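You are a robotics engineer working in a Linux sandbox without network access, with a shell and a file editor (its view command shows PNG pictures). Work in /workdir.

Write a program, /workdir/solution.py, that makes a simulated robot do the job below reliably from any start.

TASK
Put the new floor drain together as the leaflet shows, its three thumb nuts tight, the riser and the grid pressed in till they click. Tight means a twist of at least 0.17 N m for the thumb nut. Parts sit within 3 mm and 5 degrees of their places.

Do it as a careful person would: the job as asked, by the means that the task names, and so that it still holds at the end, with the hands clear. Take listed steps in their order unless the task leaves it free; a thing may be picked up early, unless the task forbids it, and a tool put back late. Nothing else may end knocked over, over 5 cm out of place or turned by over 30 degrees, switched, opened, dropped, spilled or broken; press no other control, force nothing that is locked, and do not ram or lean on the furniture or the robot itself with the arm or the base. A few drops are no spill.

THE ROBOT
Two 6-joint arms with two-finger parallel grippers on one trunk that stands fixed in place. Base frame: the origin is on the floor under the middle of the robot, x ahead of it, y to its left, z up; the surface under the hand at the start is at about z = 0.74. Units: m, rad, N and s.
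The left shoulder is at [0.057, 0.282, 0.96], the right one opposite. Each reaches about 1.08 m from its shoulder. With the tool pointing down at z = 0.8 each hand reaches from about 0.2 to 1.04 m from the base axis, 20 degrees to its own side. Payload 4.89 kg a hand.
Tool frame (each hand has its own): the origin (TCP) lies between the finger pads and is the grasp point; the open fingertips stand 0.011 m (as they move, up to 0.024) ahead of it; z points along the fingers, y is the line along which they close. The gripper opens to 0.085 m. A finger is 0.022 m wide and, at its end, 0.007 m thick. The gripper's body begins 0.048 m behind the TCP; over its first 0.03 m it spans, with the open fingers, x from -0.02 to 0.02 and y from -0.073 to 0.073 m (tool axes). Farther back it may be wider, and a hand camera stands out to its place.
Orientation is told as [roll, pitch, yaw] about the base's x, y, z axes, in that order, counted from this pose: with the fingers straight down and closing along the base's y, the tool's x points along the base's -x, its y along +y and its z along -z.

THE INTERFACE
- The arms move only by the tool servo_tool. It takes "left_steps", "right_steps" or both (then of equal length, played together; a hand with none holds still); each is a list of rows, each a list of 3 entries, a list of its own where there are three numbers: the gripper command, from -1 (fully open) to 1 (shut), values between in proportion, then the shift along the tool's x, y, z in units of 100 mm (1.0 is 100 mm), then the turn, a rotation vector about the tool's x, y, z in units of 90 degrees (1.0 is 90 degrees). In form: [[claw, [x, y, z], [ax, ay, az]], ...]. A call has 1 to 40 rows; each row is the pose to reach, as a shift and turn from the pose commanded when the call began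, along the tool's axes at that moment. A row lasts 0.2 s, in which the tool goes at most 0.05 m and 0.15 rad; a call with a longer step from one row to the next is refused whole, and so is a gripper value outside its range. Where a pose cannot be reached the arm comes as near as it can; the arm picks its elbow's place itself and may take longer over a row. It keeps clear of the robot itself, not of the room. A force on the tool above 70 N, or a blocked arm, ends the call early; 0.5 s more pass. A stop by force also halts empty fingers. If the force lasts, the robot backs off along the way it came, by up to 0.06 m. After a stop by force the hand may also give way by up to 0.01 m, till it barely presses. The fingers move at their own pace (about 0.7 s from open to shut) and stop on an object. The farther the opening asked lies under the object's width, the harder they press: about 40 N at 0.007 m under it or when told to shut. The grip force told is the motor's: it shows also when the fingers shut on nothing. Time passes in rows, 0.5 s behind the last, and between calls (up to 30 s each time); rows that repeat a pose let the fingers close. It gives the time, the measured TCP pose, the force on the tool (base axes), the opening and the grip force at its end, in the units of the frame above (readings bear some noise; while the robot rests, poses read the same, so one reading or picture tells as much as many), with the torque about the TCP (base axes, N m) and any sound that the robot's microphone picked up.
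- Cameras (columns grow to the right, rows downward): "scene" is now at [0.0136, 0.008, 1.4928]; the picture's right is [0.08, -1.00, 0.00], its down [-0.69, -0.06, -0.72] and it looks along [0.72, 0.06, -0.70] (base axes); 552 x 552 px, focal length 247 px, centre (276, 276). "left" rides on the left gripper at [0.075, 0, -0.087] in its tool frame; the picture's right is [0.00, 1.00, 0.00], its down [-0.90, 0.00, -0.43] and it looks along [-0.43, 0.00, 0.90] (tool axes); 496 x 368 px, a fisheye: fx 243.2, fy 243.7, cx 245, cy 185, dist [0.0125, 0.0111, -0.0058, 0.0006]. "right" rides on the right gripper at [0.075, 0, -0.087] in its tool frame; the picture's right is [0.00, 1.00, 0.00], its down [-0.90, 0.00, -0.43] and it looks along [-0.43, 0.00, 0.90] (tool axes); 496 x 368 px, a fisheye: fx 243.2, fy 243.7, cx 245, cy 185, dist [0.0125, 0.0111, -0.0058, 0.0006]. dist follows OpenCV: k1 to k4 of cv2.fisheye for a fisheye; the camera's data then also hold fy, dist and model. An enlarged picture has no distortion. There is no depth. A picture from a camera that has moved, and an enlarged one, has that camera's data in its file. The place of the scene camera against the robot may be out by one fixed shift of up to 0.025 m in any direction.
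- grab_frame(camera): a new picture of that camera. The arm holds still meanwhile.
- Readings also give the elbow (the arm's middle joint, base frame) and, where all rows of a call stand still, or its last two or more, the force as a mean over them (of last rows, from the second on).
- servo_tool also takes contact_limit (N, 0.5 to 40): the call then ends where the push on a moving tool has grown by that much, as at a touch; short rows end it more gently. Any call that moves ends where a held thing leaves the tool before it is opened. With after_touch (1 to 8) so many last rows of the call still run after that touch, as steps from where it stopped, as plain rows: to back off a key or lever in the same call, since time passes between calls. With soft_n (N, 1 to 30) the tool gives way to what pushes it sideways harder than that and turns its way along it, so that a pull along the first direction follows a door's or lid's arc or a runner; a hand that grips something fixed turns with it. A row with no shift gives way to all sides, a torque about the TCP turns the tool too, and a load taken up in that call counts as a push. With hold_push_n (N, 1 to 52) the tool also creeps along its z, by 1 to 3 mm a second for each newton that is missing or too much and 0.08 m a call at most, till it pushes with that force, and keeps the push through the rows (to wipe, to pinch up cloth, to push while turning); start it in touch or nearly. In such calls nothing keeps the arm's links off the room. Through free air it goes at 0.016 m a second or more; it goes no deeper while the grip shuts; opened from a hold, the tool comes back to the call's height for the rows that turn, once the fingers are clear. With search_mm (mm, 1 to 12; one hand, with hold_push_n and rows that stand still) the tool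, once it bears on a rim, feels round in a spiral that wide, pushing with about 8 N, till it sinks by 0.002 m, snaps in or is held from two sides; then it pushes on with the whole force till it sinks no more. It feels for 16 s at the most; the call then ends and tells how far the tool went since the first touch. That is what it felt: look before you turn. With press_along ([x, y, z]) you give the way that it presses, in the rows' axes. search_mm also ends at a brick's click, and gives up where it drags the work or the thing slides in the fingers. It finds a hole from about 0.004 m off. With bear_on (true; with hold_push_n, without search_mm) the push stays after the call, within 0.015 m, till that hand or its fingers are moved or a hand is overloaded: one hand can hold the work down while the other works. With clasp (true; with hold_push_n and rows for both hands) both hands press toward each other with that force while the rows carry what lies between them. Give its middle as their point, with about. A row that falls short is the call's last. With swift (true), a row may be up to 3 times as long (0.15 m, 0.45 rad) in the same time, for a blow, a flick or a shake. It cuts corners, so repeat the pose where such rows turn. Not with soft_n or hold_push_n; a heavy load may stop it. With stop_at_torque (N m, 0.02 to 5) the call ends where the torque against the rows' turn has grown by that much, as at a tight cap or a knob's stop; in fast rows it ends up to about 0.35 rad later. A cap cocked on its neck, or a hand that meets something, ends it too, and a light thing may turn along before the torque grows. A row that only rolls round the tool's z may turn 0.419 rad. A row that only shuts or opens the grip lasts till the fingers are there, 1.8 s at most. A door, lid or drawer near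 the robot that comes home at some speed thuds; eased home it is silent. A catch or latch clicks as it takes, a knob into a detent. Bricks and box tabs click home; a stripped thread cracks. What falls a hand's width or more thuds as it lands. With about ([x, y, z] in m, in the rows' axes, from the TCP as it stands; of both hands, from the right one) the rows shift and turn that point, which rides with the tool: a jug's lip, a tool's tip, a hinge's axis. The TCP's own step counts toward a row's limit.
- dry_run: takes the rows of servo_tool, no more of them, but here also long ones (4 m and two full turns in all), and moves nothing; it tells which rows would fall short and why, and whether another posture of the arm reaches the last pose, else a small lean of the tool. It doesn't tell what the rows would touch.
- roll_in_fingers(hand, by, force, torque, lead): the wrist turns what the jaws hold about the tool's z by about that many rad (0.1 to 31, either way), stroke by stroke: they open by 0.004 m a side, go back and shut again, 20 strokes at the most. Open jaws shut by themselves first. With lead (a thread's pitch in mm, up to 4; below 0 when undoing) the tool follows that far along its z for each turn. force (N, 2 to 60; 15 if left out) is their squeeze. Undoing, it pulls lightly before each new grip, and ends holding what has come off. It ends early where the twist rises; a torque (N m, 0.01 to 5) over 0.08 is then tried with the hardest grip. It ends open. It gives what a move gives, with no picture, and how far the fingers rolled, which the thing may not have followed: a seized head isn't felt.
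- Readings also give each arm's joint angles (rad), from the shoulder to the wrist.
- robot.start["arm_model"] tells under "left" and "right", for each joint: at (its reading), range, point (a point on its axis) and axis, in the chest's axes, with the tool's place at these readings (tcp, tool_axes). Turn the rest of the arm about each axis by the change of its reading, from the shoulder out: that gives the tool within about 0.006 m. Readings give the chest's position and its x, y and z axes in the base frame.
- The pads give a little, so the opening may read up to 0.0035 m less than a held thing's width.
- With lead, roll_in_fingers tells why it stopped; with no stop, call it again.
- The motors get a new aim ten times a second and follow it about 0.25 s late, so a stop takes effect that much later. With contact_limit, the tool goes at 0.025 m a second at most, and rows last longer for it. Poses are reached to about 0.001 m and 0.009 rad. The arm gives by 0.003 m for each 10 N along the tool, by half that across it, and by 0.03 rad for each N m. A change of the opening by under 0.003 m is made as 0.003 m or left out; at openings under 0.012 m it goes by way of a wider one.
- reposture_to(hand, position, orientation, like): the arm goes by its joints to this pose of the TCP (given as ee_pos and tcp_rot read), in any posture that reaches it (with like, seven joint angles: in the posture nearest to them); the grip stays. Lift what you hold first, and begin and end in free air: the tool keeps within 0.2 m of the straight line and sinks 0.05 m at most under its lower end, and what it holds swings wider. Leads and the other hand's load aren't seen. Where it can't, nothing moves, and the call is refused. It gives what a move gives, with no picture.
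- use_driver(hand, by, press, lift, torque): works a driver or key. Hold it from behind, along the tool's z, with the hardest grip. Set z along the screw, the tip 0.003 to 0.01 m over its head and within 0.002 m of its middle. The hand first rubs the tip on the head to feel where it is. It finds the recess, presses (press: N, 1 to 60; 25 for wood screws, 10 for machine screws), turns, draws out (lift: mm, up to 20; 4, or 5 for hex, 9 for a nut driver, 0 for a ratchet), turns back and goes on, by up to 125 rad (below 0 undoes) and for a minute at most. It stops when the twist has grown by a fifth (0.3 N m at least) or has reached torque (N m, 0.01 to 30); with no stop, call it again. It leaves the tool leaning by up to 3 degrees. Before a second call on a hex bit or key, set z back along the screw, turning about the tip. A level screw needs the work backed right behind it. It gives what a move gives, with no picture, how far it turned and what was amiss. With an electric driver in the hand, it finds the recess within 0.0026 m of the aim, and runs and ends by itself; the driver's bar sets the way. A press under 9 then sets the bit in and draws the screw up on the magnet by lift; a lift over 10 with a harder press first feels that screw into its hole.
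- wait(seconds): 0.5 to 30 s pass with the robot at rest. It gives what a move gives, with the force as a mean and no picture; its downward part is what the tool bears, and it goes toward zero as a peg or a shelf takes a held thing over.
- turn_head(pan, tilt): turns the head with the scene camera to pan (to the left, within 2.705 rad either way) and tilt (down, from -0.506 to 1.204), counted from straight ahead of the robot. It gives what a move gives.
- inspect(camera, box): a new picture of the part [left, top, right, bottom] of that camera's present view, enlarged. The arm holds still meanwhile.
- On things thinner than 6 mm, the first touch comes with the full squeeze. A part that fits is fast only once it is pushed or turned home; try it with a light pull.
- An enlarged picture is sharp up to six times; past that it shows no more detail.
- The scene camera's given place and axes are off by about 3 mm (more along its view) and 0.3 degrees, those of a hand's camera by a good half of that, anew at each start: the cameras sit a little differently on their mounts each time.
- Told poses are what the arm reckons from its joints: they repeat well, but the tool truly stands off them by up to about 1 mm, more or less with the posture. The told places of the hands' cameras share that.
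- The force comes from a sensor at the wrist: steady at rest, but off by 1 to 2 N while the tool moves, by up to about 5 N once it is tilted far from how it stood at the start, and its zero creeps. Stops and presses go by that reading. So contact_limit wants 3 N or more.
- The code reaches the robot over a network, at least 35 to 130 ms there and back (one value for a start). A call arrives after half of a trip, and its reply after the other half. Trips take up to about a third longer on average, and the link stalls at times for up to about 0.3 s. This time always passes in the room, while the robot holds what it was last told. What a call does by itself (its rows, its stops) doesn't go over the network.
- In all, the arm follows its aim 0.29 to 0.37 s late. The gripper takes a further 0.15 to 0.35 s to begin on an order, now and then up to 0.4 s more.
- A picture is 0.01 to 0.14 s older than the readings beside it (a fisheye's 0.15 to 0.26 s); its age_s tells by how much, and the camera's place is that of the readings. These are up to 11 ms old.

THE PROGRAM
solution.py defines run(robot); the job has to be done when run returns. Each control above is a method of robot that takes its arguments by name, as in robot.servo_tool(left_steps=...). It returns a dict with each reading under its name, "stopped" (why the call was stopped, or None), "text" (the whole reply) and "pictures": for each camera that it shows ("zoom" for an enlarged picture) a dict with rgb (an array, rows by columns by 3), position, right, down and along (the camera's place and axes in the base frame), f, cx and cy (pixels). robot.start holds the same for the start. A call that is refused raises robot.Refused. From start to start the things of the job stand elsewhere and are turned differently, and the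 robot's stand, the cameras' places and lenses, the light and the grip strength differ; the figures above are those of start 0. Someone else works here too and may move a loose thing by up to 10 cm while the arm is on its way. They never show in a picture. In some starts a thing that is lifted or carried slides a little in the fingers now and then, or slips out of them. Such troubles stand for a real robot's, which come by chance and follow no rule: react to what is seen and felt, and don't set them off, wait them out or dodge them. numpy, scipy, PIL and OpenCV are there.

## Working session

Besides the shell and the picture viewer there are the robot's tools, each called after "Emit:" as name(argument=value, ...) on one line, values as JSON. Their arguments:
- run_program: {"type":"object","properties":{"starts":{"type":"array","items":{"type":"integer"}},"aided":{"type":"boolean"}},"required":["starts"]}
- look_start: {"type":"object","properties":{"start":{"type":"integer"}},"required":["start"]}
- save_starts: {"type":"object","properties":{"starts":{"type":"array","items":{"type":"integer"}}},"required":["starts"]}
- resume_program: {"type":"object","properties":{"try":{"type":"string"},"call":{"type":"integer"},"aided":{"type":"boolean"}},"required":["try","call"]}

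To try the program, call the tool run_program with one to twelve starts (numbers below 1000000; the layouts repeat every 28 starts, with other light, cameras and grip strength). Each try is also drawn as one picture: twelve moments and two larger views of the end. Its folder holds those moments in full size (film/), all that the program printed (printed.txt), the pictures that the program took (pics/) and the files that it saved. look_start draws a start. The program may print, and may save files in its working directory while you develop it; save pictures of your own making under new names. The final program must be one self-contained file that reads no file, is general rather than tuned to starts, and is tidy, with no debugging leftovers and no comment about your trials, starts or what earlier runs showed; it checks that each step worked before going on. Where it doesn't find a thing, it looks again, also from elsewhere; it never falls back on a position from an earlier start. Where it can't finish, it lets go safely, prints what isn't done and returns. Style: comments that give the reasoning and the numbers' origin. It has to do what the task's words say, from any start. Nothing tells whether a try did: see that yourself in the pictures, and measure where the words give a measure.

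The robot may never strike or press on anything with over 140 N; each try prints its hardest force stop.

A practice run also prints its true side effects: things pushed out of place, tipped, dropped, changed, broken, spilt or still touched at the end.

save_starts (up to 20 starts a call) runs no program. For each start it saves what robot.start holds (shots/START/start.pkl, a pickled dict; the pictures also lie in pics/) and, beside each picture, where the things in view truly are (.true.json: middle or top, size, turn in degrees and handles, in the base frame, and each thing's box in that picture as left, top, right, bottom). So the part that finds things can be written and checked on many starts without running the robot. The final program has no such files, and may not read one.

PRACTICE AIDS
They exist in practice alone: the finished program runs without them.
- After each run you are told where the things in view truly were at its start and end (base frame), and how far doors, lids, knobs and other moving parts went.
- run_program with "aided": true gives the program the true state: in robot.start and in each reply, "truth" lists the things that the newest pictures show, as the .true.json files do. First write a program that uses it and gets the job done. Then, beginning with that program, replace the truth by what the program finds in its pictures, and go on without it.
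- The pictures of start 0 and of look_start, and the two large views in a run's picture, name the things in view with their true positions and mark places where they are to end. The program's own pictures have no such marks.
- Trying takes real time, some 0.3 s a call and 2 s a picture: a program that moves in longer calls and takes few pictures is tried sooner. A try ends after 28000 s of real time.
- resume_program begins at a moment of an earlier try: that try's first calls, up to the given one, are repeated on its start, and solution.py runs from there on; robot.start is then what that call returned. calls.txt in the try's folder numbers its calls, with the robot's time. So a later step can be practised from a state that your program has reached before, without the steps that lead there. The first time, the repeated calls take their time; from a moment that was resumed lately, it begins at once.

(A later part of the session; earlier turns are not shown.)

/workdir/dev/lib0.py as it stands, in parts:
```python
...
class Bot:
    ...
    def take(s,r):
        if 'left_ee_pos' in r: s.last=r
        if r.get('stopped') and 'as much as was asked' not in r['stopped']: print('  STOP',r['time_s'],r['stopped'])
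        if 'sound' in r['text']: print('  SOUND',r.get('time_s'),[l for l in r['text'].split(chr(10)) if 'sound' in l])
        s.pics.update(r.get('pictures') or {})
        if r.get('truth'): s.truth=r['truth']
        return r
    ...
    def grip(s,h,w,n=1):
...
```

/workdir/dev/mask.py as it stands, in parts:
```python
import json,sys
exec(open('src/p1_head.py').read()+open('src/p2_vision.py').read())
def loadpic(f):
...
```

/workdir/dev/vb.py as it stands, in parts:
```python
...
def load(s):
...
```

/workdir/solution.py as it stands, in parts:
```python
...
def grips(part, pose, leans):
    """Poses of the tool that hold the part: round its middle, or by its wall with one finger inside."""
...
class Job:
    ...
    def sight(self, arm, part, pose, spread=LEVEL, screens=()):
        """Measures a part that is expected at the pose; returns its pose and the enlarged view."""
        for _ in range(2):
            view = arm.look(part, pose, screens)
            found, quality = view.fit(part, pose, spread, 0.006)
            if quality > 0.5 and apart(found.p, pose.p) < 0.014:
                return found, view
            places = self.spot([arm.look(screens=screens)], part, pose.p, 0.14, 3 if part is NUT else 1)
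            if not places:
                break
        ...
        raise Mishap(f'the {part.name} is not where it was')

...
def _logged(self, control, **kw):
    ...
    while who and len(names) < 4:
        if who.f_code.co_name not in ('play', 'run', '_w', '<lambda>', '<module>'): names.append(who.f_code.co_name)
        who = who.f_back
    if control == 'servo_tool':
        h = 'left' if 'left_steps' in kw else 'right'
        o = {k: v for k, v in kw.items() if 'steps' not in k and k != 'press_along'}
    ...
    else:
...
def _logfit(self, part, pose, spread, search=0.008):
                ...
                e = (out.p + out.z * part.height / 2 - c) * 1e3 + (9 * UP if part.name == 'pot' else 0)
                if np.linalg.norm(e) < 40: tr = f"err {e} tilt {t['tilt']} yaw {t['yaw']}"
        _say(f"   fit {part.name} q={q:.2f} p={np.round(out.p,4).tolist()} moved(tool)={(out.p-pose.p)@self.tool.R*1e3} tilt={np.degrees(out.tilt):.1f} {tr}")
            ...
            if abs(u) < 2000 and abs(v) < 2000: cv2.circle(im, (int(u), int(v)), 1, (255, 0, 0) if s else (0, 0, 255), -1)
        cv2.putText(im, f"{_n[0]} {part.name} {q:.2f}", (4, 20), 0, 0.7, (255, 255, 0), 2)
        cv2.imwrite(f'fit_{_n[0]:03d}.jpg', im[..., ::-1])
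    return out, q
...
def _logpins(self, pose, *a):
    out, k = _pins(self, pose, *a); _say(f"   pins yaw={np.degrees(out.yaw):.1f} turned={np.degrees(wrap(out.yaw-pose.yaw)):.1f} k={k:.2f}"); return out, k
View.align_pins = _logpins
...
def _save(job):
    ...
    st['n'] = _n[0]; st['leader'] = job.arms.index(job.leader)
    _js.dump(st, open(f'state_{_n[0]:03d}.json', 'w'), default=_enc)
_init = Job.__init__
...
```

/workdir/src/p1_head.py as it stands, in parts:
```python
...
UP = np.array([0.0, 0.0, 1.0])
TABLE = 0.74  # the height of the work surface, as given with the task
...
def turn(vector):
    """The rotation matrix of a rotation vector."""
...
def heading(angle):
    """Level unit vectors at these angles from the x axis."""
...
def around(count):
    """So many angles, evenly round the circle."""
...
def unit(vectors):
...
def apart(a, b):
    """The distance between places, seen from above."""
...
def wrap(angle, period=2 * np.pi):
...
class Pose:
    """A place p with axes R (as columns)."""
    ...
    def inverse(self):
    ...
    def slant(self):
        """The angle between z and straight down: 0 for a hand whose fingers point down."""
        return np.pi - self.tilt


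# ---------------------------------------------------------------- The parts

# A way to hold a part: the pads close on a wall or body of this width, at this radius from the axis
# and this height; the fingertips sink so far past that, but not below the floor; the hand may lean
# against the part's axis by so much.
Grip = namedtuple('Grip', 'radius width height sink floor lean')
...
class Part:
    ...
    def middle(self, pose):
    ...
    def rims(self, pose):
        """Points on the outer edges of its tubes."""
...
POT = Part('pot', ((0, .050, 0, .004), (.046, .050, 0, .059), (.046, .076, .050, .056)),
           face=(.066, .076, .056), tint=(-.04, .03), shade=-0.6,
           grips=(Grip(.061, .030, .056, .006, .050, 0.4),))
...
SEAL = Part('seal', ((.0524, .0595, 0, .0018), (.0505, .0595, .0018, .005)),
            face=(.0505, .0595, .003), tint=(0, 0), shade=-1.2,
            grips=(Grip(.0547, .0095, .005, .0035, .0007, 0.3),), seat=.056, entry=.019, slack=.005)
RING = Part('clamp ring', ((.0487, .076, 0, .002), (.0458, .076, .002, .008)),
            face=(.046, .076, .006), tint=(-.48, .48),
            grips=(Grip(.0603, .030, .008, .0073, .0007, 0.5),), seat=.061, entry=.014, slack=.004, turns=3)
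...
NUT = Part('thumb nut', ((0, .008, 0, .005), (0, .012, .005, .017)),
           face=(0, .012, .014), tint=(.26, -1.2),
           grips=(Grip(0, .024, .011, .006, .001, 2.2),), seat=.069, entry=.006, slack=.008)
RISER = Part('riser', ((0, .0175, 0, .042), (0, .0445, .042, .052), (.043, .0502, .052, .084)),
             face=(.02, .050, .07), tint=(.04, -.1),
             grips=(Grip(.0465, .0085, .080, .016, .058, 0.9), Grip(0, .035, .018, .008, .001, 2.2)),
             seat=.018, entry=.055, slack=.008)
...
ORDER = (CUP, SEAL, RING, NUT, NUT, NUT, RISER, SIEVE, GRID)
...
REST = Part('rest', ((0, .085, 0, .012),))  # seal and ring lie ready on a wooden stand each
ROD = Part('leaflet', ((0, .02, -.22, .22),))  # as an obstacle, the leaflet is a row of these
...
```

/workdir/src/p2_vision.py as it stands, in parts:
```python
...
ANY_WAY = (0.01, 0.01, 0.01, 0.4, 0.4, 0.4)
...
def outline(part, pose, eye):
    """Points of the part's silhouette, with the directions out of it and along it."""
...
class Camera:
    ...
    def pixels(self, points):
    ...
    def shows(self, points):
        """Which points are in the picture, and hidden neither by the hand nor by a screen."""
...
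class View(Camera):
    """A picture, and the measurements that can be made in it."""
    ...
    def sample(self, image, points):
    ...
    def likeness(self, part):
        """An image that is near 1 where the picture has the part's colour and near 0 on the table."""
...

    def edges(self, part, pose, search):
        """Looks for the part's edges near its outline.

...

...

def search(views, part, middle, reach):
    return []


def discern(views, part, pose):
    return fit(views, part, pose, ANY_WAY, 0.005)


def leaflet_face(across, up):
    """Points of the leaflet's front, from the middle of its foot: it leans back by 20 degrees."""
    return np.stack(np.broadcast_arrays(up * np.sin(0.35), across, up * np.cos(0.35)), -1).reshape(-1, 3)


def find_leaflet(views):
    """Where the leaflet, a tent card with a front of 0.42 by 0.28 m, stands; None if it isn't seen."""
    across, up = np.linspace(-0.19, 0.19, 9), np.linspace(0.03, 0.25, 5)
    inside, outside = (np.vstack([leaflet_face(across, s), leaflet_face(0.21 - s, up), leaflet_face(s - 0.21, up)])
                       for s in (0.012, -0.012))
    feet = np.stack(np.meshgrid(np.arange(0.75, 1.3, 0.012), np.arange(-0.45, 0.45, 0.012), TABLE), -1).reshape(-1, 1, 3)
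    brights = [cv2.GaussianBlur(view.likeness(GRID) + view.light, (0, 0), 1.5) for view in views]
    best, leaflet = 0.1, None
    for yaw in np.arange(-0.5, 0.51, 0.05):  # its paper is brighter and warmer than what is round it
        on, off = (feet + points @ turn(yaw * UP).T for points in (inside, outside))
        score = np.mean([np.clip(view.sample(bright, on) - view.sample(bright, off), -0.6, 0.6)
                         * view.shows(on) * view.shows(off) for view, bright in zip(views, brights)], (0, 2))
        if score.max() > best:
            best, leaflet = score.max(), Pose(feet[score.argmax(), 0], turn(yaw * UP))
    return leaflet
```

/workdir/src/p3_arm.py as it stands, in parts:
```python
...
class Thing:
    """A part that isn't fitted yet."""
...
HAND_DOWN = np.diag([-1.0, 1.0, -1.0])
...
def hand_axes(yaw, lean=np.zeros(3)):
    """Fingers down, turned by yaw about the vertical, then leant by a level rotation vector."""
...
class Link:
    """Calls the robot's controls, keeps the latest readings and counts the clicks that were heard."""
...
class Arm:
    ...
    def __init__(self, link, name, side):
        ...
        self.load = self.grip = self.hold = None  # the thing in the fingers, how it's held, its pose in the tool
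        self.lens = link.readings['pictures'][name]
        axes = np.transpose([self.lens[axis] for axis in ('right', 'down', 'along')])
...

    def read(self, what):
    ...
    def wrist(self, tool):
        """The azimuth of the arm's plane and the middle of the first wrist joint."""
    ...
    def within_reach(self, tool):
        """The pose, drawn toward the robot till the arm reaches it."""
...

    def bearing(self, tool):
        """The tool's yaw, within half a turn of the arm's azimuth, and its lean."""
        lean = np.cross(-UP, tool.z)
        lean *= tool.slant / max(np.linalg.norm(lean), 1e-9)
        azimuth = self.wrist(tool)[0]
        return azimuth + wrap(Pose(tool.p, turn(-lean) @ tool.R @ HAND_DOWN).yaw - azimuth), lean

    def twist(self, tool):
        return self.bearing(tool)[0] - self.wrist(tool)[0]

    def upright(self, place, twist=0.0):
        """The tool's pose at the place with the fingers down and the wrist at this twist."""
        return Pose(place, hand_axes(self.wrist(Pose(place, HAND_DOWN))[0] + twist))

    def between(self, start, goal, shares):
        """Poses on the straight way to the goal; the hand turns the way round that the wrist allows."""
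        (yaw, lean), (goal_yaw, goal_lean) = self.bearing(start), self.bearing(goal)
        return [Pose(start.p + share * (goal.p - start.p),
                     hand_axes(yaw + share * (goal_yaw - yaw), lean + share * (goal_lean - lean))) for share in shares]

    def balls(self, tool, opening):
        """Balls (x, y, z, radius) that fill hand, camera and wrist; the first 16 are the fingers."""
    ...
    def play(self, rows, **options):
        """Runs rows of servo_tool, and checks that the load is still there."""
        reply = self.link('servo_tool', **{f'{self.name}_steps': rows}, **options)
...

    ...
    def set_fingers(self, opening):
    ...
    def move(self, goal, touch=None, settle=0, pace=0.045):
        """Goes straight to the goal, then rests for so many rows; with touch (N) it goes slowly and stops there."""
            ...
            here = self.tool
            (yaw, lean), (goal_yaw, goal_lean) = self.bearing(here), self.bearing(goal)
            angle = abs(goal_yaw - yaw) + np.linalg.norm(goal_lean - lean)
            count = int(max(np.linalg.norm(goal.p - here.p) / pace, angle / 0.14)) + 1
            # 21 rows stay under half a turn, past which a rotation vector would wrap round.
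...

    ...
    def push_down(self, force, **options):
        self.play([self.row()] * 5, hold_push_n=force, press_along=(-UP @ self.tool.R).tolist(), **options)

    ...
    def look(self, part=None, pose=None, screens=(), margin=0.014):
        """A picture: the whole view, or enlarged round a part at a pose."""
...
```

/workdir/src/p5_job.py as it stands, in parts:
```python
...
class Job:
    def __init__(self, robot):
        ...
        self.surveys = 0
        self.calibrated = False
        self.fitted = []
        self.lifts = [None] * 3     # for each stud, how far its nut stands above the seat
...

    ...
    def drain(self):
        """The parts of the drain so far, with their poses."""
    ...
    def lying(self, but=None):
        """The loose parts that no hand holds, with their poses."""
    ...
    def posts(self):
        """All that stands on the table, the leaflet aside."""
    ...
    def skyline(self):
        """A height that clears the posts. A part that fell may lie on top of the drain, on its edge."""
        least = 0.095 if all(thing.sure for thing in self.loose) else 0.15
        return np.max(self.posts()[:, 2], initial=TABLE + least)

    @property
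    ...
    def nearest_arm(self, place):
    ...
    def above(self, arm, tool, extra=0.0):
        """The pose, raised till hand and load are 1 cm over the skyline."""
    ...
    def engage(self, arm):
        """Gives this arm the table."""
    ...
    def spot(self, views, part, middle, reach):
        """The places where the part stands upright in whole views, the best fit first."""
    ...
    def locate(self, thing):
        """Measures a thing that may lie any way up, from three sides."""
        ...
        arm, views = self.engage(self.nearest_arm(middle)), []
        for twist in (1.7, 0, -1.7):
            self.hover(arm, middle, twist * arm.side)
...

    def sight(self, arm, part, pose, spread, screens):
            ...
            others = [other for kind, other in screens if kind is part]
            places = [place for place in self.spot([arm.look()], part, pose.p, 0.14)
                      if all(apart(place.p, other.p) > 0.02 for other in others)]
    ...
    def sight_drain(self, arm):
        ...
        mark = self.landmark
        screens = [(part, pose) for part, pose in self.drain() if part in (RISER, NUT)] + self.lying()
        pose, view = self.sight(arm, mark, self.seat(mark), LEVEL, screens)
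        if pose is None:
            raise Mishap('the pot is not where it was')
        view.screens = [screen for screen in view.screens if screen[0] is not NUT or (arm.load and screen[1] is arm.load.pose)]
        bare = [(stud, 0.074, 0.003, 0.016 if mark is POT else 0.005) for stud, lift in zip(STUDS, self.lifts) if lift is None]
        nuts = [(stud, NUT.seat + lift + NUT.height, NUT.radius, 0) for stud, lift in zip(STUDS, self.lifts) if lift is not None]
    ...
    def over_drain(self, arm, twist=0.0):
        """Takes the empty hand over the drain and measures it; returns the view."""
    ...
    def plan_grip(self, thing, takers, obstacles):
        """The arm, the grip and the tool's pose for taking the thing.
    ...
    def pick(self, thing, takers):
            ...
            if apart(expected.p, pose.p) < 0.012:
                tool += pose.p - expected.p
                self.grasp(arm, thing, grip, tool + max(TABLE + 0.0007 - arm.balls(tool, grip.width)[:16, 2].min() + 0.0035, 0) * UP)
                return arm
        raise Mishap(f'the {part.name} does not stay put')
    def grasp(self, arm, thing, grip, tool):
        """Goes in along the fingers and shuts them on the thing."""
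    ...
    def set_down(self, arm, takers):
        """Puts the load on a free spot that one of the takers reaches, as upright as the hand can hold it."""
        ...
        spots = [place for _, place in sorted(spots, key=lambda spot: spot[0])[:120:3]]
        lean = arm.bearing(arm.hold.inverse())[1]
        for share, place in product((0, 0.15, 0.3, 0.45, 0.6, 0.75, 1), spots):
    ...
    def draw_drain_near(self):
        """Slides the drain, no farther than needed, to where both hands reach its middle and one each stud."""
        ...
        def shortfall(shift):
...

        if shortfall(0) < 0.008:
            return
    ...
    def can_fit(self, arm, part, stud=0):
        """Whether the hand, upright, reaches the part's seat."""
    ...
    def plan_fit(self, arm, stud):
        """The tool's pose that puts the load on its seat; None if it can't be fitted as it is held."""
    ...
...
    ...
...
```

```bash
        posts, body = posts_of(self.lying() + self.rests), posts_of([(POT, self.pot), (OUTLET, self.pot * OUTLET_PLACE)])
        shift = best_of([np.array([x, y, 0]) for x, y in product(np.arange(-0.15, 0.151, 0.005), repeat=2)], cost)
        if shift is None or shortfall(shift) > shortfall(0) - 0.005:
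            return
        self.over_drain(self.engage(self.nearest_arm(self.pot.p)))
        handle = Thing(*((RISER, self.seat(RISER)) if RISER in self.fitted else (POT, self.pot)))
        passed = [(part, pose + -share * shift) for part, pose in self.lying() + self.rods() for share in (0, 0.5, 1)]
        arm, grip, tool = self.plan_grip(handle, self.arms, passed + self.studs())
        self.travel(self.engage(arm), tool + -0.03 * tool.z)
        self.grasp(arm, handle, grip, tool)
        arm.move(tool + shift + 0.001 * UP, pace=0.008)
        self.pot += shift
        arm.release()
        self.over_drain(arm)

    # ---- Fitting the parts

    def can_fit(self, arm, part, stud=0):
        """Whether the hand, upright, reaches the part's seat."""
        return any(arm.stretch(tool + 0.03 * UP) < STRETCH
                   for tool, _ in ways_to_hold(part, self.seat(part, stud), part.grips[0], [0]))

    def plan_fit(self, arm, stud):
        """The tool's pose that puts the load on its seat; None if it can't be fitted as it is held."""
        part = arm.load.part
        if arm.grip is not part.grips[0] or arm.hold.slant > part.lean + 0.06:
            return None
        tools = [self.seat(part, stud).spun(angle) * arm.hold.inverse() for angle in around(part.turns)]
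        if part is NUT:
            return best_of(tools, lambda tool: abs(arm.twist(tool) - 2.6))
        tubes = tubes_of([*self.studs(), *self.lying(), *self.rods()])
        return best_of(tools, lambda tool: burden(arm, tool, arm.grip.width + 0.009, tubes))

    def vantage(self, arm, tool):
        """A pose of the hand near the given one from which the drain's rim and studs show past the load."""
        rim = self.pot.outward(0.082 * heading(around(36)) + 0.06 * UP)
        tops = self.pot.outward(STUD_CIRCLE * heading(STUDS) + STUD.height * UP)
        studs = np.vstack([tops + 0.006 * way for way in (*heading(around(4)), -2 * UP)])
        rods, screens = tubes_of(self.rods()), [(part, pose) for part, pose in self.drain() if part is RISER]

        def cost(option):
            load = (option * arm.hold).p
            if clearance(arm.balls(option, OPEN), rods) < 0.005 or (arm.load.part is NUT and apart(load, self.pot.p) < 0.06):
                return np.inf
            camera = arm.camera(option, screens)
            return (np.linalg.norm(option.p - tool.p) + 0.2 * apart(load, arm.load.pose.p)
                    - 0.5 * min(camera.shows(rim).mean(), 0.9) - 0.3 * camera.shows(studs).mean())

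        shifts = np.arange(-0.15, 0.16, 0.03)
        return best_of([arm.within_reach(tool + shift) for shift in product(shifts, shifts, (0, 0.05))], cost) or tool

    def line_up(self, arm, stud):
        """Measures load and drain from one place near the seat, so that the camera's errors cancel.

        Returns the tool's pose for fitting, or None if the load has to be taken anew.
        """
        tool = self.plan_fit(arm, stud)
        if tool:
            self.carry(arm, self.vantage(arm, self.above(arm, tool)), settle=1)
            if self.check_hold(arm):
                self.sight_drain(arm)
                return self.plan_fit(arm, stud)
        return None

    def lower(self, arm, tool):
        """Lowers the load by touch; returns whether it came to rest on its seat."""
        part = arm.load.part
        self.travel(arm, tool)
        arm.move(tool + (part.entry + 0.006) * UP, settle=3)
        idle = arm.read('wrist_force')[2]
        arm.move(tool + -0.004 * UP, touch=4)
        print('gap', round((arm.tool.p[2] - tool.p[2]) * 1e3, 1))
        return arm.tool.p[2] - tool.p[2] < part.slack and (part is not NUT or self.catch_thread(arm, idle))

    def bring(self, thing, stud=0):
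        """Takes the thing to its seat; returns the arm, which still holds it."""
        part, arm = thing.part, None
        for _ in range(6):
            takers = [arm for arm in self.arms if self.can_fit(arm, part, stud)]
            if not takers:
                raise Mishap(f'the seat of the {part.name} is out of reach')
            if not thing.sure:
                self.locate(thing)
            arm = arm or self.pick(thing, takers)
            tool = arm in takers and self.line_up(arm, stud)
            if tool and self.lower(arm, tool):
                return arm
            if not tool or part is NUT:  # other parts are lined up once more as they are held
                self.set_down(arm, takers)
                arm = None
        raise Mishap(f'the {part.name} does not go onto its seat')

    def is_seated(self, thing):
        """Whether a part that was just measured sits on its seat."""
        part = thing.part
        if apart(thing.pose.p, self.pot.p) > 0.025 or abs(thing.pose.p[2] - TABLE - part.seat) > 0.003 or thing.pose.tilt > 0.07:
            return False
        if part is RING:  # it hides the pot, but can lie level at that height only with the studs through it
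            return True
        self.over_drain(self.leader)
        return apart(thing.pose.p, self.pot.p) < 0.003

    def fit_part(self, part):
        """Puts cup, seal, ring, riser or sieve in place, unless it is seen to be there."""
        thing = self.find_loose(part)[0]
        for _ in range(4):
            if self.is_seated(thing):
                self.loose.remove(thing)
                self.fitted.append(part)
                return
            self.bring(thing).release()
            thing.pose, thing.sure = self.seat(part), False
            self.locate(thing)
        raise Mishap(f'the {part.name} does not stay on its seat')

    def press(self, arm, part):
        """Pushes down till the part clicks, which takes up to 30 N."""
        for force in (22, 32, 42):
            if self.link.clicks <= len(self.clicked):
                arm.push_down(force)
        if self.link.clicks <= len(self.clicked):
            raise Mishap(f'the {part.name} does not click in')
        self.clicked.append(part)
        self.link.clicks = len(self.clicked)

    def press_riser(self):
        """The open fingers stand just on the riser's rim, one on each side, so the push is straight."""
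        arm = self.engage(self.nearest_arm(self.pot.p))
        self.over_drain(arm)
        tool = arm.upright(self.seat(RISER).p + (RISER.height + fingertip(OPEN)) * UP)
        arm.move(tool + 0.012 * UP)
        arm.move(tool + -0.002 * UP, touch=5)
        self.press(arm, RISER)
        print('riser pressed', round((arm.tool.p[2] - tool.p[2]) * 1e3, 1))

    def fit_grid(self):
        arm = self.engage(self.nearest_arm(self.pot.p))
        self.find_outlet([self.over_drain(arm, twist * arm.side) for twist in (-1.8, 0, 1.8)])
        thing = self.find_loose(GRID)[0]
        arm = self.bring(thing)
        self.press(arm, GRID)
        self.loose.remove(thing)
        self.fitted.append(GRID)
        arm.release()

    def find_loose(self, part):
        things = [thing for thing in self.loose if thing.part is part]
        if not things:
            raise Mishap(f'no loose {part.name} is to be seen')
        return things

    # ---- The thumb nuts

    def catch_thread(self, arm, idle):
        """Turns the nut by one stroke; returns whether a light pull then shows that it holds."""
        arm.roll(arm.twist(arm.tool) + TWIST, 0.018, stop_at_torque=0.06)
        level = arm.tool
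        arm.move(level + 0.004 * UP, settle=3)
        print('pull', round(idle - arm.read('wrist_force')[2], 1))
        caught = idle - arm.read('wrist_force')[2] > 1.2  # tipping the pot takes over 2 N
        if caught:
            arm.move(level)
        return caught

    def stroke(self, arm, opening, torque):
        """Winds the open hand back and turns the nut on; returns whether the torque ended that."""
        arm.roll(arm.twist(arm.tool) - TWIST, 0.034)
        return bool(arm.roll(2 * TWIST, opening, stop_at_torque=torque)['stopped'])

    def start_nut(self):
        """Sets a nut on a free stud and gives it two strokes, which leave it 4 mm above its seat."""
        def effort(thing, stud):
            seat = self.seat(NUT, stud).p
            beyond = min(max(apart(arm.base, thing.pose.p), 0.89) + max(apart(arm.base, seat), 0.89) for arm in self.arms)
            return apart(thing.pose.p, seat) + 10 * beyond

        free = [stud for stud in range(3) if self.lifts[stud] is None]
        thing, stud = min(product(self.find_loose(NUT), free), key=lambda pair: effort(*pair))
        arm = self.bring(thing, stud)
        arm.load = None
        self.loose.remove(thing)
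        self.fitted.append(NUT)
        self.lifts[stud] = 0.004
        self.stroke(arm, 0.019, 0.06)
        arm.set_fingers(0.034)

    def plan_steady(self, helper, worker, tool):
        """A pose in which the helper's fingertips bear on the ring, clear of the worker's turning hand."""
        swept = np.vstack([worker.balls(pose, 0.034) for pose in (tool.spun(angle) for angle in around(16))]
                          + [worker.balls(pose, OPEN)
                             for pose in worker.between(self.home(worker), tool + 0.04 * UP, np.linspace(0, 1, 12))])
        tubes = tubes_of([*self.studs(), *self.lying(), *self.rods()])

        def cost(option):
            balls = helper.balls(option, 0.02)
            gap = np.min(np.linalg.norm(balls[:, None, :3] - swept[:, :3], axis=2) - balls[:, 3:] - swept[:, 3])
            return burden(helper, option, 0.02, tubes) + 0.05 / min(gap, 0.05) if gap > 0.005 else np.inf

        options = []
        for angle, swing, lean in product(around(24), np.linspace(-0.9, 0.9, 7), (0.6, 0.75)):
            # Pressed near its inner edge, over the pot's wall, the drain doesn't tip.
            contact = self.pot.outward(0.056 * heading(angle) + (RING.seat + RING.height) * UP)
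            outward = self.pot.yaw + angle + swing
            axes = hand_axes(outward + np.pi, lean * heading(outward + np.pi / 2))
            options.append(Pose(contact - axes @ [0.011, 0, 0.024], axes))
        return best_of(options, cost)

    def tighten(self, stud):
        """One hand holds the light pot down, which would else spin, while the other tightens the nut."""
        def on_nut(arm, nut):
            return arm.upright(nut.p + (0.006 + fingertip(NUT.grips[0].width)) * UP)

        def nut():
            return self.seat(NUT, stud) + self.lifts[stud] * UP

        planned = self.pot
        for worker in sorted(self.arms, key=lambda arm: arm.side * (self.pot.p[1] - nut().p[1])):
            helper = self.other(worker)
            steady = self.can_fit(worker, NUT, stud) and self.plan_steady(helper, worker, on_nut(worker, nut()))
            if steady:
                break
        else:
            raise Mishap('the pot cannot be steadied')
        expected = nut()
        self.over_drain(self.engage(helper))
        if apart(nut().p, expected.p) > 0.008:
            return  # the pot stands otherwise than the plan had it, so the step is planned anew
        steady = self.pot * planned.inverse() * steady
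        self.travel(helper, steady, 0.02)
        helper.move(steady + 0.008 * UP)
        helper.move(steady + -0.004 * UP, touch=4)
        if abs(helper.tool.p[2] - steady.p[2]) > 0.005:
            raise Mishap('the fingers did not come to bear on the ring')
        helper.push_down(12, bear_on=True)
        self.leader = worker
        self.travel(worker, on_nut(worker, nut()) + 0.04 * UP, 0.05, settle=1)
        pose, quality = fit([worker.look(NUT, nut())], NUT, nut(), LEVEL, 0.005)
        if quality < GOOD_FIT:
            raise Mishap('the nut is not to be seen on its stud')
        worker.aim_fingers(0.036)
        worker.move(on_nut(worker, pose), touch=5)
        self.lifts[stud] = 0.002
        torque = self.turn_tight(worker)
        worker.set_fingers(0.036)
        if torque < 0.22:
            raise Mishap('a nut does not come tight')
        self.lifts[stud] = 0.0
        self.tight.append(stud)
        worker.move(on_nut(worker, pose) + 0.04 * UP)
        for arm in (worker, helper):
            self.park(arm)

    def turn_tight(self, arm):
        """Runs the nut down and tightens it; returns the torque at the end.

        The aim is 0.28 N m: well over the 0.17 asked for, and under the 0.36 at which the fingers slip.
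        """
        for _ in range(8):
            arm.roll(arm.twist(arm.tool) - TWIST, 0.034)
            zero = arm.read('wrist_torque')[2]
            if arm.roll(2 * TWIST, 0, stop_at_torque=0.13)['stopped']:
                break
        if arm.twist(arm.tool) < -0.5:
            arm.roll(-3, 0.034)
        angle = 0.4
        for _ in range(8):  # the torque grows by about 0.12 N m a radian as the seal is squeezed
            arm.roll(min(angle, arm.twist(arm.tool) + TWIST), 0)
            torque = arm.read('wrist_torque')[2] - zero
            if torque > 0.25:
                break
            angle = np.clip((0.28 - torque) / 0.12, 0.15, 0.6)
        print('torque', round(torque, 2))
        return torque

    # ---- The whole

    def to_do(self):
        """The steps that remain, in their order: what each is called, and how it is done."""
        steps = [(f'fit the {part.name}', lambda part=part: self.fit_part(part))
                 for part in (CUP, SEAL, RING) if part not in self.fitted]
        steps += [('start a thumb nut', self.start_nut)] * self.lifts.count(None)
        steps += [('tighten a thumb nut', lambda stud=stud: self.tighten(stud)) for stud in range(3) if stud not in self.tight]
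        steps += [('fit the riser', lambda: self.fit_part(RISER))] * (RISER not in self.fitted)
        steps += [('press the riser in', self.press_riser)] * (RISER not in self.clicked)
        steps += [('fit the sieve', lambda: self.fit_part(SIEVE))] * (SIEVE not in self.fitted)
        return steps + [('press the grid in', self.fit_grid)] * (GRID not in self.fitted)

    def work(self):
        """Does what remains of the job."""
        self.survey()
        if not self.calibrated:
            self.calibrate()
        for _ in range(30):
            if self.to_do():
                for thing in list(self.loose):
                    if not thing.sure:
                        self.locate(thing)
                self.draw_drain_near()
                self.to_do()[0][1]()
        for arm in self.arms:
            self.park(arm)

    def free_hands(self):
        """Puts down what is held and parks both arms, the one that came last first."""
        for arm in (self.leader, self.other(self.leader)):
            if arm.load:
                self.set_down(arm, self.arms)
            elif arm.read('finger_force') > 5:
                arm.set_fingers(min(arm.opening + 0.009, OPEN))
            self.park(arm)

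    def run(self):
        setbacks = []  # how many steps remained at each mishap
        while setbacks.count(len(self.to_do())) < 7:
            try:
                if setbacks:
                    self.free_hands()
                self.work()
                break
            except Mishap as mishap:
                print(f'Looking afresh: {mishap}.')
                setbacks.append(len(self.to_do()))
        if self.to_do():
            self.give_up()
        else:
            print('The drain is put together.')

    def give_up(self):
        try:
            self.free_hands()
        except Mishap:
            for arm in self.arms:
                if arm.load:  # onto whatever is beneath it, gently
                    arm.move(arm.tool + -0.2 * UP, touch=4)
                    arm.release()
        print('Not done: ' + ', '.join(name for name, _ in self.to_do()) + '.')


def run(robot):
    Job(robot).run()
E
```

```text
(no output)
```

```bash
cd /workdir
python - <<'E'
import re
def sub(f,a,b,n=1):
    s=open(f).read(); assert s.count(a)>=1,(f,a); open(f,'w').write(s.replace(a,b) if n==0 else s.replace(a,b,n))
P1,P2,P3,P5='src/p1_head.py','src/p2_vision.py','src/p3_arm.py','src/p5_job.py'
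sub(P1,'''        return np.pi - self.tilt
''','''        return np.pi - self.tilt

    @property
    def lean(self):
        """The level rotation vector that takes straight down to z."""
        axis = np.cross(-UP, self.z)
        return axis * self.slant / max(np.linalg.norm(axis), 1e-9)
''')
sub(P3,'''    def bearing(self, tool):
        """The tool's yaw, within half a turn of the arm's azimuth, and its lean."""
        lean = np.cross(-UP, tool.z)
        lean *= tool.slant / max(np.linalg.norm(lean), 1e-9)
        azimuth = self.wrist(tool)[0]
        return azimuth + wrap(Pose(tool.p, turn(-lean) @ tool.R @ HAND_DOWN).yaw - azimuth), lean

    def twist(self, tool):
        return self.bearing(tool)[0] - self.wrist(tool)[0]
''','''    def twist(self, tool):
        """How far the hand is turned out of the arm's plane, its lean aside."""
        return wrap(Pose(tool.p, turn(-tool.lean) @ tool.R @ HAND_DOWN).yaw - self.wrist(tool)[0])

    def yaw(self, tool):
        """The hand's yaw, counted so that it runs on smoothly over the wrist's range."""
        return self.wrist(tool)[0] + self.twist(tool)
''')
sub(P3,'''        (yaw, lean), (goal_yaw, goal_lean) = self.bearing(start), self.bearing(goal)
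        return [Pose(start.p + share * (goal.p - start.p),
                     hand_axes(yaw + share * (goal_yaw - yaw), lean + share * (goal_lean - lean))) for share in shares]
''','''        first, last = (np.array([*tool.p, self.yaw(tool), *tool.lean]) for tool in (start, goal))
        return [Pose(step[:3], hand_axes(step[3], step[4:])) for step in first + np.outer(shares, last - first)]
''')
sub(P3,'''            (yaw, lean), (goal_yaw, goal_lean) = self.bearing(here), self.bearing(goal)
            angle = abs(goal_yaw - yaw) + np.linalg.norm(goal_lean - lean)
''','''            angle = abs(self.yaw(goal) - self.yaw(here)) + np.linalg.norm(goal.lean - here.lean)
''')
sub(P5,"lean = arm.bearing(arm.hold.inverse())[1]","lean = arm.hold.inverse().lean")
sub(P5,'''                tool += pose.p - expected.p
                self.grasp(arm, thing, grip, tool + max(TABLE + 0.0007 - arm.balls(tool, grip.width)[:16, 2].min() + 0.0035, 0) * UP)
''','''                self.grasp(arm, thing, grip, tool + (pose.p - expected.p))
''')
sub(P5,'''        """A height that clears the posts. A part that fell may lie on top of the drain, on its edge."""
        least = 0.095 if all(thing.sure for thing in self.loose) else 0.15
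        return np.max(self.posts()[:, 2], initial=TABLE + least)
''','''        """A height that clears the posts, and after a mishap even a clamp ring that stands on its edge."""
        return np.max(self.posts()[:, 2], initial=TABLE + (0.15 if self.wary else 0.095))
''')
sub(P5,"        self.calibrated = False\n","        self.drags = 0\n        self.calibrated = False\n        self.wary = False           # whether something may lie otherwise than is known\n")
sub(P5,'''                        self.locate(thing)
                self.draw_drain_near()
''','''                        self.locate(thing)
                self.wary = False
                self.draw_drain_near()
''')
sub(P5,"                setbacks.append(len(self.to_do()))\n","                setbacks.append(len(self.to_do()))\n                self.wary = True\n")
sub(P5,"if shortfall(0) < 0.008:","if shortfall(0) < 0.008 or self.drags == 4:")
sub(P5,"        self.over_drain(self.engage(self.nearest_arm(self.pot.p)))\n        handle","        self.drags += 1\n        self.over_drain(self.engage(self.nearest_arm(self.pot.p)))\n        handle")
sub(P5,'''            if arm.load:
                self.set_down(arm, self.arms)
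            elif arm.read('finger_force') > 5:
                arm.set_fingers''','''            if arm.load in self.loose:
                self.set_down(arm, self.arms)
            elif arm.read('finger_force') > 5:
                arm.load = None
                arm.set_fingers''')
sub(P5,"self.over_drain(self.leader)","self.over_drain(self.engage(self.leader))")
sub(P5,"for twist in (1.7, 0, -1.7):","for twist in (1.7, -1.7, 0):")
sub(P5,"self.spot([arm.look()], part","self.spot([arm.look(screens=screens)], part")
sub(P5,'''        screens = [(part, pose) for part, pose in self.drain() if part in (RISER, NUT)] + self.lying()
''','''        screens = [(part, pose) for part, pose in self.drain() if part in (RISER, NUT)] + self.lying()
''')
sub(P5,'''        view.screens = [screen for screen in view.screens if screen[0] is not NUT or (arm.load and screen[1] is arm.load.pose)]
''','''        view.screens = [screen for screen in view.screens if screen[0] is not NUT or screen not in screens]
''')
sub(P2,'''def search(views, part, middle, reach):
    return []


def discern(views, part, pose):
    return fit(views, part, pose, ANY_WAY, 0.005)
''','''def search(views, part, middle, reach):
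    """Poses, any way up, that lay the part's body on its colour in all views; the best first."""
    random = np.random.default_rng(0)
    body = np.vstack([max(outer - 0.003, (inner + outer) / 2) * heading(around(12) + share) + (low + share * (high - low)) * UP
                      for inner, outer, low, high in part.tubes for share in (0.25, 0.75)]) - part.height / 2 * UP
    maps = [view.evidence(part) for view in views]

    def support(points):
        return np.mean([view.sample(evidence, points) for view, evidence in zip(views, maps)], 0)

    def score(places, turns):
        points = places[:, None] + body @ turns.as_matrix().transpose(0, 2, 1)
        return support(points).mean(1) - 20 * np.maximum(TABLE - points[..., 2].min(1), 0)

    seeds = [*middle[:2], TABLE] + random.uniform((-reach, -reach, 0), (reach, reach, 0.13), (600, 200, 3))
    seeds = seeds.reshape(-1, 3)[np.argsort(-support(seeds), axis=None)[:300 if reach > 0.3 else 3000]]
    turns = Rotation.from_rotvec(unit(random.normal(size=(6000, 3))) * random.uniform(0, np.pi, (6000, 1)))
    places = random.choice(seeds, 6000) - turns.apply(random.choice(body, 6000))
    best = np.argsort(-score(places, turns))[:120]
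    places, turns = places[best], turns[best]
    for size in np.geomspace(0.4, 0.03, 14):
        tries = np.repeat(np.arange(120), 16)
        steps = size * random.normal(size=(len(tries), 6)) * (np.arange(len(tries)) % 16 > 0)[:, None]
        places, turns = places[tries] + 0.4 * part.radius * steps[:, :3], Rotation.from_rotvec(steps[:, 3:]) * turns[tries]
        scores = score(places, turns).reshape(120, 16)
        best = scores.argmax(1) + 16 * np.arange(120)
        places, turns = places[best], turns[best]
    poses = []
    for k in np.argsort(-scores.max(1)):
        pose = Pose(places[k], turns[int(k)].as_matrix())
        if scores[k].max() > 0.3 and all(np.linalg.norm(pose.p - other.p) > 0.01 or abs(pose.z @ other.z) < 0.95 for other in poses):
            poses.append(pose)
    return [pose + -part.height / 2 * pose.z for pose in poses]


def flipped(part, pose):
    return pose * Pose(part.height * UP, np.diag([1.0, -1.0, -1.0]))


def discern(views, part, pose):
    """The pose of a part that lies near the given one, any way up, and the quality of its fit."""
    best = fit(views, part, pose, ANY_WAY, 0.005)
    if best[1] > 0.75 and part.rims(best[0])[:, 2].min() > TABLE - 0.002:
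        return best
    fits = [best]
    for start in search(views, part, part.middle(pose), 0.08)[:8]:
        for start in (start, flipped(part, start)):
            if part not in (SEAL, RING) or start.z[2] > 0:
                fits.append(fit(views, part, start, ANY_WAY, 0.005))
    return max(fits, key=lambda result: result[1] - 50 * max(TABLE - 0.001 - part.rims(result[0])[:, 2].min(), 0))
''')
sub(P2,'''    def edges(self, part, pose, search):''','''    def evidence(self, part):
        """The likeness for a blind search: without what is known to have the same colour."""
        like = self.likeness(part)
        if part is SEAL:  # a dark line, not the dark pot or the fingers
            size = int(0.02 * self.lens['f'] / (self.eye[2] - TABLE)) | 1
            like = 2 * cv2.morphologyEx(like, cv2.MORPH_TOPHAT, cv2.getStructuringElement(cv2.MORPH_ELLIPSE, (size, size)))
            like -= np.clip(np.linalg.norm(self.tint, axis=2) / 0.2 - 1, 0, 2)
        like = np.clip(like, 0, 1)
        for other, pose in self.screens:
            if other is ROD or other.tint == part.tint:
                corners = np.int32(np.transpose(self.pixels(other.rims(pose))).clip(-5000, 5000))
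                cv2.fillConvexPoly(like, cv2.convexHull(corners), 0.2)
        like[[0, -1]] = like[:, [0, -1]] = 0.2
        return cv2.GaussianBlur(like, (0, 0), 0.002 * self.lens['f'] / (self.eye[2] - TABLE))

    def edges(self, part, pose, search):''')
E
cat > dev/debug.py <<'E'


# ---------------- development only ----------------
import pickle as _pk, sys as _sys, traceback as _tb, json as _js, time as _tm
np.set_printoptions(precision=1, suppress=True, linewidth=220)
_log = open('log.txt', 'w'); _L = [None]; _n = [0]
_print = print
def _say(*a):
    _print(*a, file=_log, flush=True)
def print(*a):
    t = _L[0].readings['time_s'] if _L[0] else 0
    _say('##', t, *a)
    if str(a[0]).startswith(('Not','The')): _print(t, *a)
_call = Link.__call__
def _who(depth=2):
    who = _sys._getframe(depth); names = []
    while who and len(names) < 3:
        if who.f_code.co_name not in ('play', 'run', '_w', '<lambda>', '<module>', 'move', 'look', '<listcomp>'): names.append(who.f_code.co_name)
        who = who.f_back
    return '<'.join(names)
def _logged(self, control, **kw):
    _L[0] = self; _n[0] += 1
    r = _call(self, control, **kw)
    if control == 'servo_tool':
        h = 'left' if 'left_steps' in kw else 'right'
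        o = {k: v for k, v in kw.items() if 'steps' not in k and k != 'press_along'}
        _say(f"{_n[0]} t={r['time_s']} {h[0]} {_who()} p={r[h+'_ee_pos']} r={np.round(r[h+'_tcp_rot'],2).tolist()} F={r[h+'_wrist_force']} Mz={r[h+'_wrist_torque'][2]} w={r[h+'_width']} g={r[h+'_finger_force']}", o or '', 'STOP ' + r['stopped'][:150] if r['stopped'] else '', 'HEARD ' + str(r['heard']) if r.get('heard') else '')
    else:
        _say(f"{_n[0]} {control} {kw.get('camera')} {_who()}")
    return r
Link.__call__ = _logged
def _truth(part, pose, far=40):
    best = ''
    for t in (_L[0].readings.get('truth') or []):
        if part.name.split()[-1] == t['name'].split()[-1]:
            c = np.array(t['centre'])
            if part.name == 'pot': c = c - 0.011 * heading(np.radians(t['yaw'] + 90))
            e = (part.middle(pose) - c) * 1e3 + (8 * UP if part.name == 'pot' else 0)
            if np.linalg.norm(e) < far: far = np.linalg.norm(e); best = f"err {e} tilt {t['tilt']} yaw {t['yaw']}"
    return best
def _draw(view, part, pose, text):
    im = np.clip(255 * (view.lens['rgb'] / 255.) ** 0.7, 0, 255).astype(np.uint8)
    P = outline(part, pose, view.eye)[0]
    if len(P):
        for u, v, s in zip(*view.pixels(P), view.shows(P)):
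            if abs(u) < 2000 and abs(v) < 2000: cv2.circle(im, (int(u), int(v)), 1, (255, 0, 0) if s else (0, 0, 255), -1)
    cv2.putText(im, text, (4, 20), 0, 0.7, (255, 255, 0), 2)
    return im[..., ::-1]
_fit = fit
def fit(views, part, pose, spread, search=0.008):
    out, q = _fit(views, part, pose, spread, search)
    if len(views) == 1 and views[0].lens.get('model') != 'fisheye':
        _say(f"   fit {part.name} q={q:.2f} p={np.round(out.p,4).tolist()} moved(tool)={(out.p-pose.p)@views[0].tool.R*1e3} tilt={np.degrees(out.tilt):.1f} {_truth(part, out)}")
        cv2.imwrite(f'fit_{_n[0]:03d}.jpg', _draw(views[0], part, out, f"{_n[0]} {part.name} {q:.2f}"))
    return out, q
def _pack(views):
    return [dict(lens={**v.lens, 'rgb': cv2.imencode('.png', v.lens['rgb'])[1]}, eye=v.eye, tool=(v.tool.p, v.tool.R), opening=v.opening, white=v.white,
                 screens=[(a.name, b.p, b.R) for a, b in v.screens]) for v in views]
_vinit = View.__init__
def _keepwhite(self, picture, white, *a): _vinit(self, picture, white, *a); self.white = white
View.__init__ = _keepwhite
_discern = discern
def discern(views, part, pose, *a):
    t0 = _tm.process_time(); out, q = _discern(views, part, pose, *a)
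    print(f"discern {_n[0]} {part.name} q={q:.2f} mid={np.round(part.middle(out),4).tolist()} tilt={np.degrees(out.tilt):.1f} {_truth(part, out, 900)} cpu={_tm.process_time()-t0:.1f}")
    _pk.dump(dict(views=_pack(views), part=part.name, pose=(pose.p, pose.R), truth=_L[0].readings.get('truth')), open(f'loc_{_n[0]:03d}.pkl', 'wb'))
    cv2.imwrite(f'loc_{_n[0]:03d}.jpg', np.hstack([cv2.resize(_draw(v, part, out, f"{_n[0]} {part.name} {q:.2f}"), (400, 400)) for v in views]))
    return out, q
_search = search
def search(views, part, middle, reach):
    out = _search(views, part, middle, reach)
    if reach > 0.3:
        print(f"search {_n[0]} {part.name}", out and (np.round(part.middle(out[0]), 3).tolist(), _truth(part, out[0], 900)))
        _pk.dump(dict(views=_pack(views), part=part.name, truth=_L[0].readings.get('truth')), open(f'srch_{_n[0]:03d}.pkl', 'wb'))
    return out
_pins = View.align_pins
def _logpins(self, pose, *a):
    out, k = _pins(self, pose, *a); _say(f"   pins yaw={np.degrees(out.yaw):.1f} turned={np.degrees(wrap(out.yaw-pose.yaw)):.1f} k={k:.2f}"); return out, k
View.align_pins = _logpins
def _trace(name):
    f = getattr(Job, name)
    def _w(self, *a, **k):
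        if name in ('fit_part', 'start_nut', 'tighten', 'free_hands', 'press_riser', 'fit_grid'): _save(self)
        if name == 'survey' and _skip: return _skip.pop()
        if name != 'plan_grip': print('>>', _n[0], name, *[getattr(x, 'name', getattr(getattr(x, 'part', None), 'name', x)) for x in a if not isinstance(x, (list, Pose))])
        r = f(self, *a, **k)
        if name == 'survey': _say('pot', self.pot and np.round(self.pot.p, 3).tolist(), [(t.part.name, np.round(t.pose.p, 3).tolist()) for t in self.loose], self.leaflet and np.round(self.leaflet.p, 2).tolist())
        if name == 'calibrate': print('offsets', [a.offset * 1e3 for a in self.arms], np.degrees(self.pot.yaw))
        if name == 'plan_grip': _say('   plan', r[0].name, a[0].part.grips.index(r[1]), f"slant {r[2].slant:.2f} lean {(r[2].inverse() * a[0].pose).slant:.2f} twist {r[0].twist(r[2]):.2f}")
        return r
    setattr(Job, name, _w)
for _name in 'survey calibrate fit_part start_nut tighten set_down pick free_hands press_riser fit_grid plan_grip'.split(): _trace(_name)
_skip = []
_PARTS = {p.name: p for p in (POT, REST, *ORDER)}
def _enc(o):
    if isinstance(o, Pose): return {'P': [o.p.tolist(), o.R.tolist()]}
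    if isinstance(o, Part): return {'part': o.name}
    if isinstance(o, Thing): return {'T': [o.part, o.pose, o.sure]}
    if isinstance(o, np.ndarray): return {'A': o.tolist(), 'd': str(o.dtype)}
    if isinstance(o, np.generic): return o.item()
def _dec(d):
    if 'P' in d: return Pose(d['P'][0], np.array(d['P'][1]))
    if 'part' in d: return _PARTS[d['part']]
    if 'T' in d: return Thing(*d['T'])
    if 'A' in d: return np.array(d['A'], d['d'])
    return d
def _save(job):
    if any(a.load for a in job.arms): return
    st = {k: v for k, v in vars(job).items() if k not in ('link', 'arms', 'leader')}
    st['arms'] = [{k: getattr(a, k) for k in ('claw', 'offset', 'white')} for a in job.arms]
    st['n'] = _n[0]; st['leader'] = job.arms.index(job.leader); st['clicks'] = job.link.clicks
    _js.dump(st, open(f'state_{_n[0]:03d}.json', 'w'), default=_enc)
_init = Job.__init__
def _resumed(self, robot):
    if _STATE:
        robot.start['pictures'] = {h: robot.grab_frame(camera=h)['pictures'][h] for h in ('left', 'right')}
        robot.start.update({k: v for k, v in robot.wait(seconds=0.5).items() if k != 'pictures'})
    _init(self, robot)
    _rng[0] = np.random.default_rng(int(abs(robot.start['left_ee_pos'][0]) * 1e6) + _CFG.get('seed', 0))
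    if _STATE:
        st = _js.loads(_STATE, object_hook=_dec)
        for a, d in zip(self.arms, st.pop('arms')): vars(a).update(d)
        _n[0] = st.pop('n') + 3; self.link.clicks = st.pop('clicks')
        st['leader'] = self.arms[st.get('leader', 0)]; vars(self).update(st)
        if self.wary: self.free_hands()
        else: _skip.append(None)
Job.__init__ = _resumed
# rehearsed drops: the fingers open once per part, low over the table or near the drain
_rng = [None]; _dropped = []
_carry = Job.carry
def _dropcarry(self, arm, goal, settle=0):
    part = arm.load.part; rng = _rng[0]
    if settle and part.name in _CFG.get('drop', '') and _dropped.count(part) < (3 if part is NUT else _CFG.get('times', 1)) and (_CFG.get('again') or _dropped[-1:] != [arm.load]):
        _dropped.extend([part, arm.load])
        if rng.random() < _CFG.get('low', 0.3):
            arm.move(arm.tool + 0.02 * UP); where = 'low'
        else:
            _carry(self, arm, goal, settle)
            seat = self.plan_fit(arm, self._stud); share = rng.uniform(-0.6, 1)
            top = self.above(arm, seat); way = top.p - arm.tool.p; way[2] = 0
            if np.linalg.norm(way) < 0.02: way = 0.04 * unit((top * arm.hold).p * [1, 1, 0] - self.pot.p * [1, 1, 0] + 1e-6) * -1
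            arm.move(arm.within_reach(top + (share - 1) * way)); where = f'near {apart(arm.load.pose.p, self.pot.p):.3f}'
        print('REHEARSED DROP', part.name, where)
        arm.set_fingers(arm.grip.width + 0.005); arm.move(self.above(arm, arm.tool + 0.03 * UP)); arm.load and None
        arm.set_fingers(0)
    return _carry(self, arm, goal, settle)
Job.carry = _dropcarry
_lineup = Job.line_up
def _lu(self, arm, stud): self._stud = stud; return _lineup(self, arm, stud)
Job.line_up = _lu
_todo = Job.to_do
def _until(self):
    steps = _todo(self)
    if _CFG.get('until') and not any(_CFG['until'] in name for name, _ in steps): return []
    return steps
Job.to_do = _until
_run = run
def run(robot):
    try: _run(robot)
    except Exception:
        _say(_tb.format_exc()); _print(_tb.format_exc()[-200:])
E
cat > build.sh <<'E'
#!/bin/bash
# build.sh [dev [state.json]]   env CFG = python dict
cd /workdir; cat src/p[1-9]*.py > solution.py
if [ "$1" = dev ]; then
  if [ -n "$2" ]; then echo "_STATE = '''$(cat $2)'''" >> solution.py; else echo "_STATE = None" >> solution.py; fi
  echo "_CFG = dict(${CFG})" >> solution.py
  cat dev/debug.py >> solution.py
fi
python -c "import ast;ast.parse(open('solution.py').read())" && wc -l solution.py
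E
cat > dev/plan.py <<'E'
# offline check of the grip planner and the carry planner on saved starts
import pickle,sys,json,glob,time
exec(''.join(open(f).read() for f in sorted(glob.glob('src/p[1-9]*.py'))))
class R:
    Refused=KeyError
for n in sys.argv[1:]:
    r=R(); r.start=pickle.load(open(f'shots/{n}/start.pkl','rb')); job=Job(r)
    T=[]
    for f in glob.glob(f'shots/{n}/pics/*.true.json'):
        for t in json.load(open(f))['things']:
            if not any(t['name']==u['name'] and t['centre']==u['centre'] for u in T): T.append(t)
    for t in T:
        c=np.array(t['centre'])
        if 'pot' in t['name']:
            a=np.radians(t['yaw']+90); job.pot=Pose([*(c-0.011*heading(a))[:2],TABLE],turn(a*UP))
        elif 'rest' in t['name']: job.rests.append((REST,Pose([*c[:2],TABLE])))
        else:
            for p in set(ORDER):
                if p.name.split()[-1]==t['name'].split()[-1]: job.loose.append(Thing(p,Pose([*c[:2],TABLE+.012*(p in(SEAL,RING))])))
    job.room=cv2.convexHull(np.float32([t.pose.p[:2] for t in job.loose]+[job.pot.p[:2]]))
    out=[]
    for th in sorted(job.loose,key=lambda t:ORDER.index(t.part)):
        t0=time.time()
        try:
            arm,g,tool=job.plan_grip(th,[a for a in job.arms if job.can_fit(a,th.part)],job.drain()+job.lying(th))
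            out.append(f"{th.part.name.split()[-1]}:{arm.name[0]}{th.part.grips.index(g)}"+(f"/{tool.slant:.1f}" if tool.slant>.01 else ''))
        except Mishap as m: out.append(f'{th.part.name} FAIL {np.round(th.pose.p,2)}')
        job.loose.remove(th)
    print(n,np.round(job.pot.p[:2],2),' '.join(out),f'{time.time()-t0:.1f}s')
E
./build.sh dev; python dev/plan.py 0 1 2 3 4 5 6 7 8 9 10 11 12 13
```

```text
1718 solution.py
0 [0.77 0.09] cup:l0 seal:r0 ring:l0 nut:l0 nut:l0 nut:l0 riser:r0 sieve:l1/0.1 grid:r0 0.4s
1 [0.85 0.06] cup:l0/0.9 seal:r0 ring:l0 nut:l0/0.1 nut:l0 nut:l0 riser:r0 sieve:l1/0.6 grid:r0 0.3s
2 [ 0.73 -0.02] cup:r1/0.1 seal:r0 ring:l0 nut:l0 nut:r0 nut:l0 riser:r0 sieve:l1/0.4 grid:r0 0.3s
3 [ 0.81 -0.05] cup:r0 seal:r0 ring:l0 nut:l0 nut:l0 nut:r0 riser:r0 sieve:l1 grid:r0 0.3s
4 [ 0.76 -0.06] cup:r0 seal:r0 ring:l0 nut:l0 nut:r0 nut:r0 riser:r0 sieve:r1/0.1 grid:r0 0.3s
5 [0.85 0.02] cup:l0 seal:r0 ring:l0 nut:l0 nut:l0 nut:l0 riser:r0 sieve:l1 grid:l0 0.5s
6 [0.8  0.09] cup:l0 seal:r0 ring:l0 nut:l0 nut:l0/0.1 nut:l0 riser:r0 sieve:l1 grid:l0/0.2 0.4s
7 [ 0.82 -0.1 ] cup:r0 seal:r0 ring:l0 nut:r0 nut:r0 nut:r0/0.4 riser:r0 sieve:l1/0.1 grid:r0 0.3s
8 [ 0.8  -0.09] cup:l0/0.5 seal:r0 ring:l0 nut:r0 nut:l0 nut:l0 riser:r0 sieve:r1/0.4 grid:r0 0.3s
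9 [0.76 0.04] cup:l1/0.1 seal:r0 ring:l0 nut:l0 nut:r0 nut:r0 riser:r0 sieve:l1 grid:r0 0.3s
10 [0.85 0.03] cup:l0/0.6 seal:r0 ring:l0 nut:l0 nut:r0 nut:r0 riser:r0 sieve:l1 grid:r0 0.4s
11 [0.73 0.03] cup:l0 seal:r0 ring:l0 nut:r0 nut:r0 nut:r0 riser:r0 sieve:l1/0.1 grid:r0 0.4s
12 [0.73 0.1 ] cup:l1/0.1 seal:r0 ring:l0 nut:l0 nut:l0 nut:l0 riser:r0 sieve:r1/0.2 grid:r0 0.4s
13 [0.74 0.03] cup:l1/0.1 seal:r0 ring:l0 nut:l0 nut:r0 nut:r0 riser:r0 sieve:l1/0.1 grid:r0 0.4s
```

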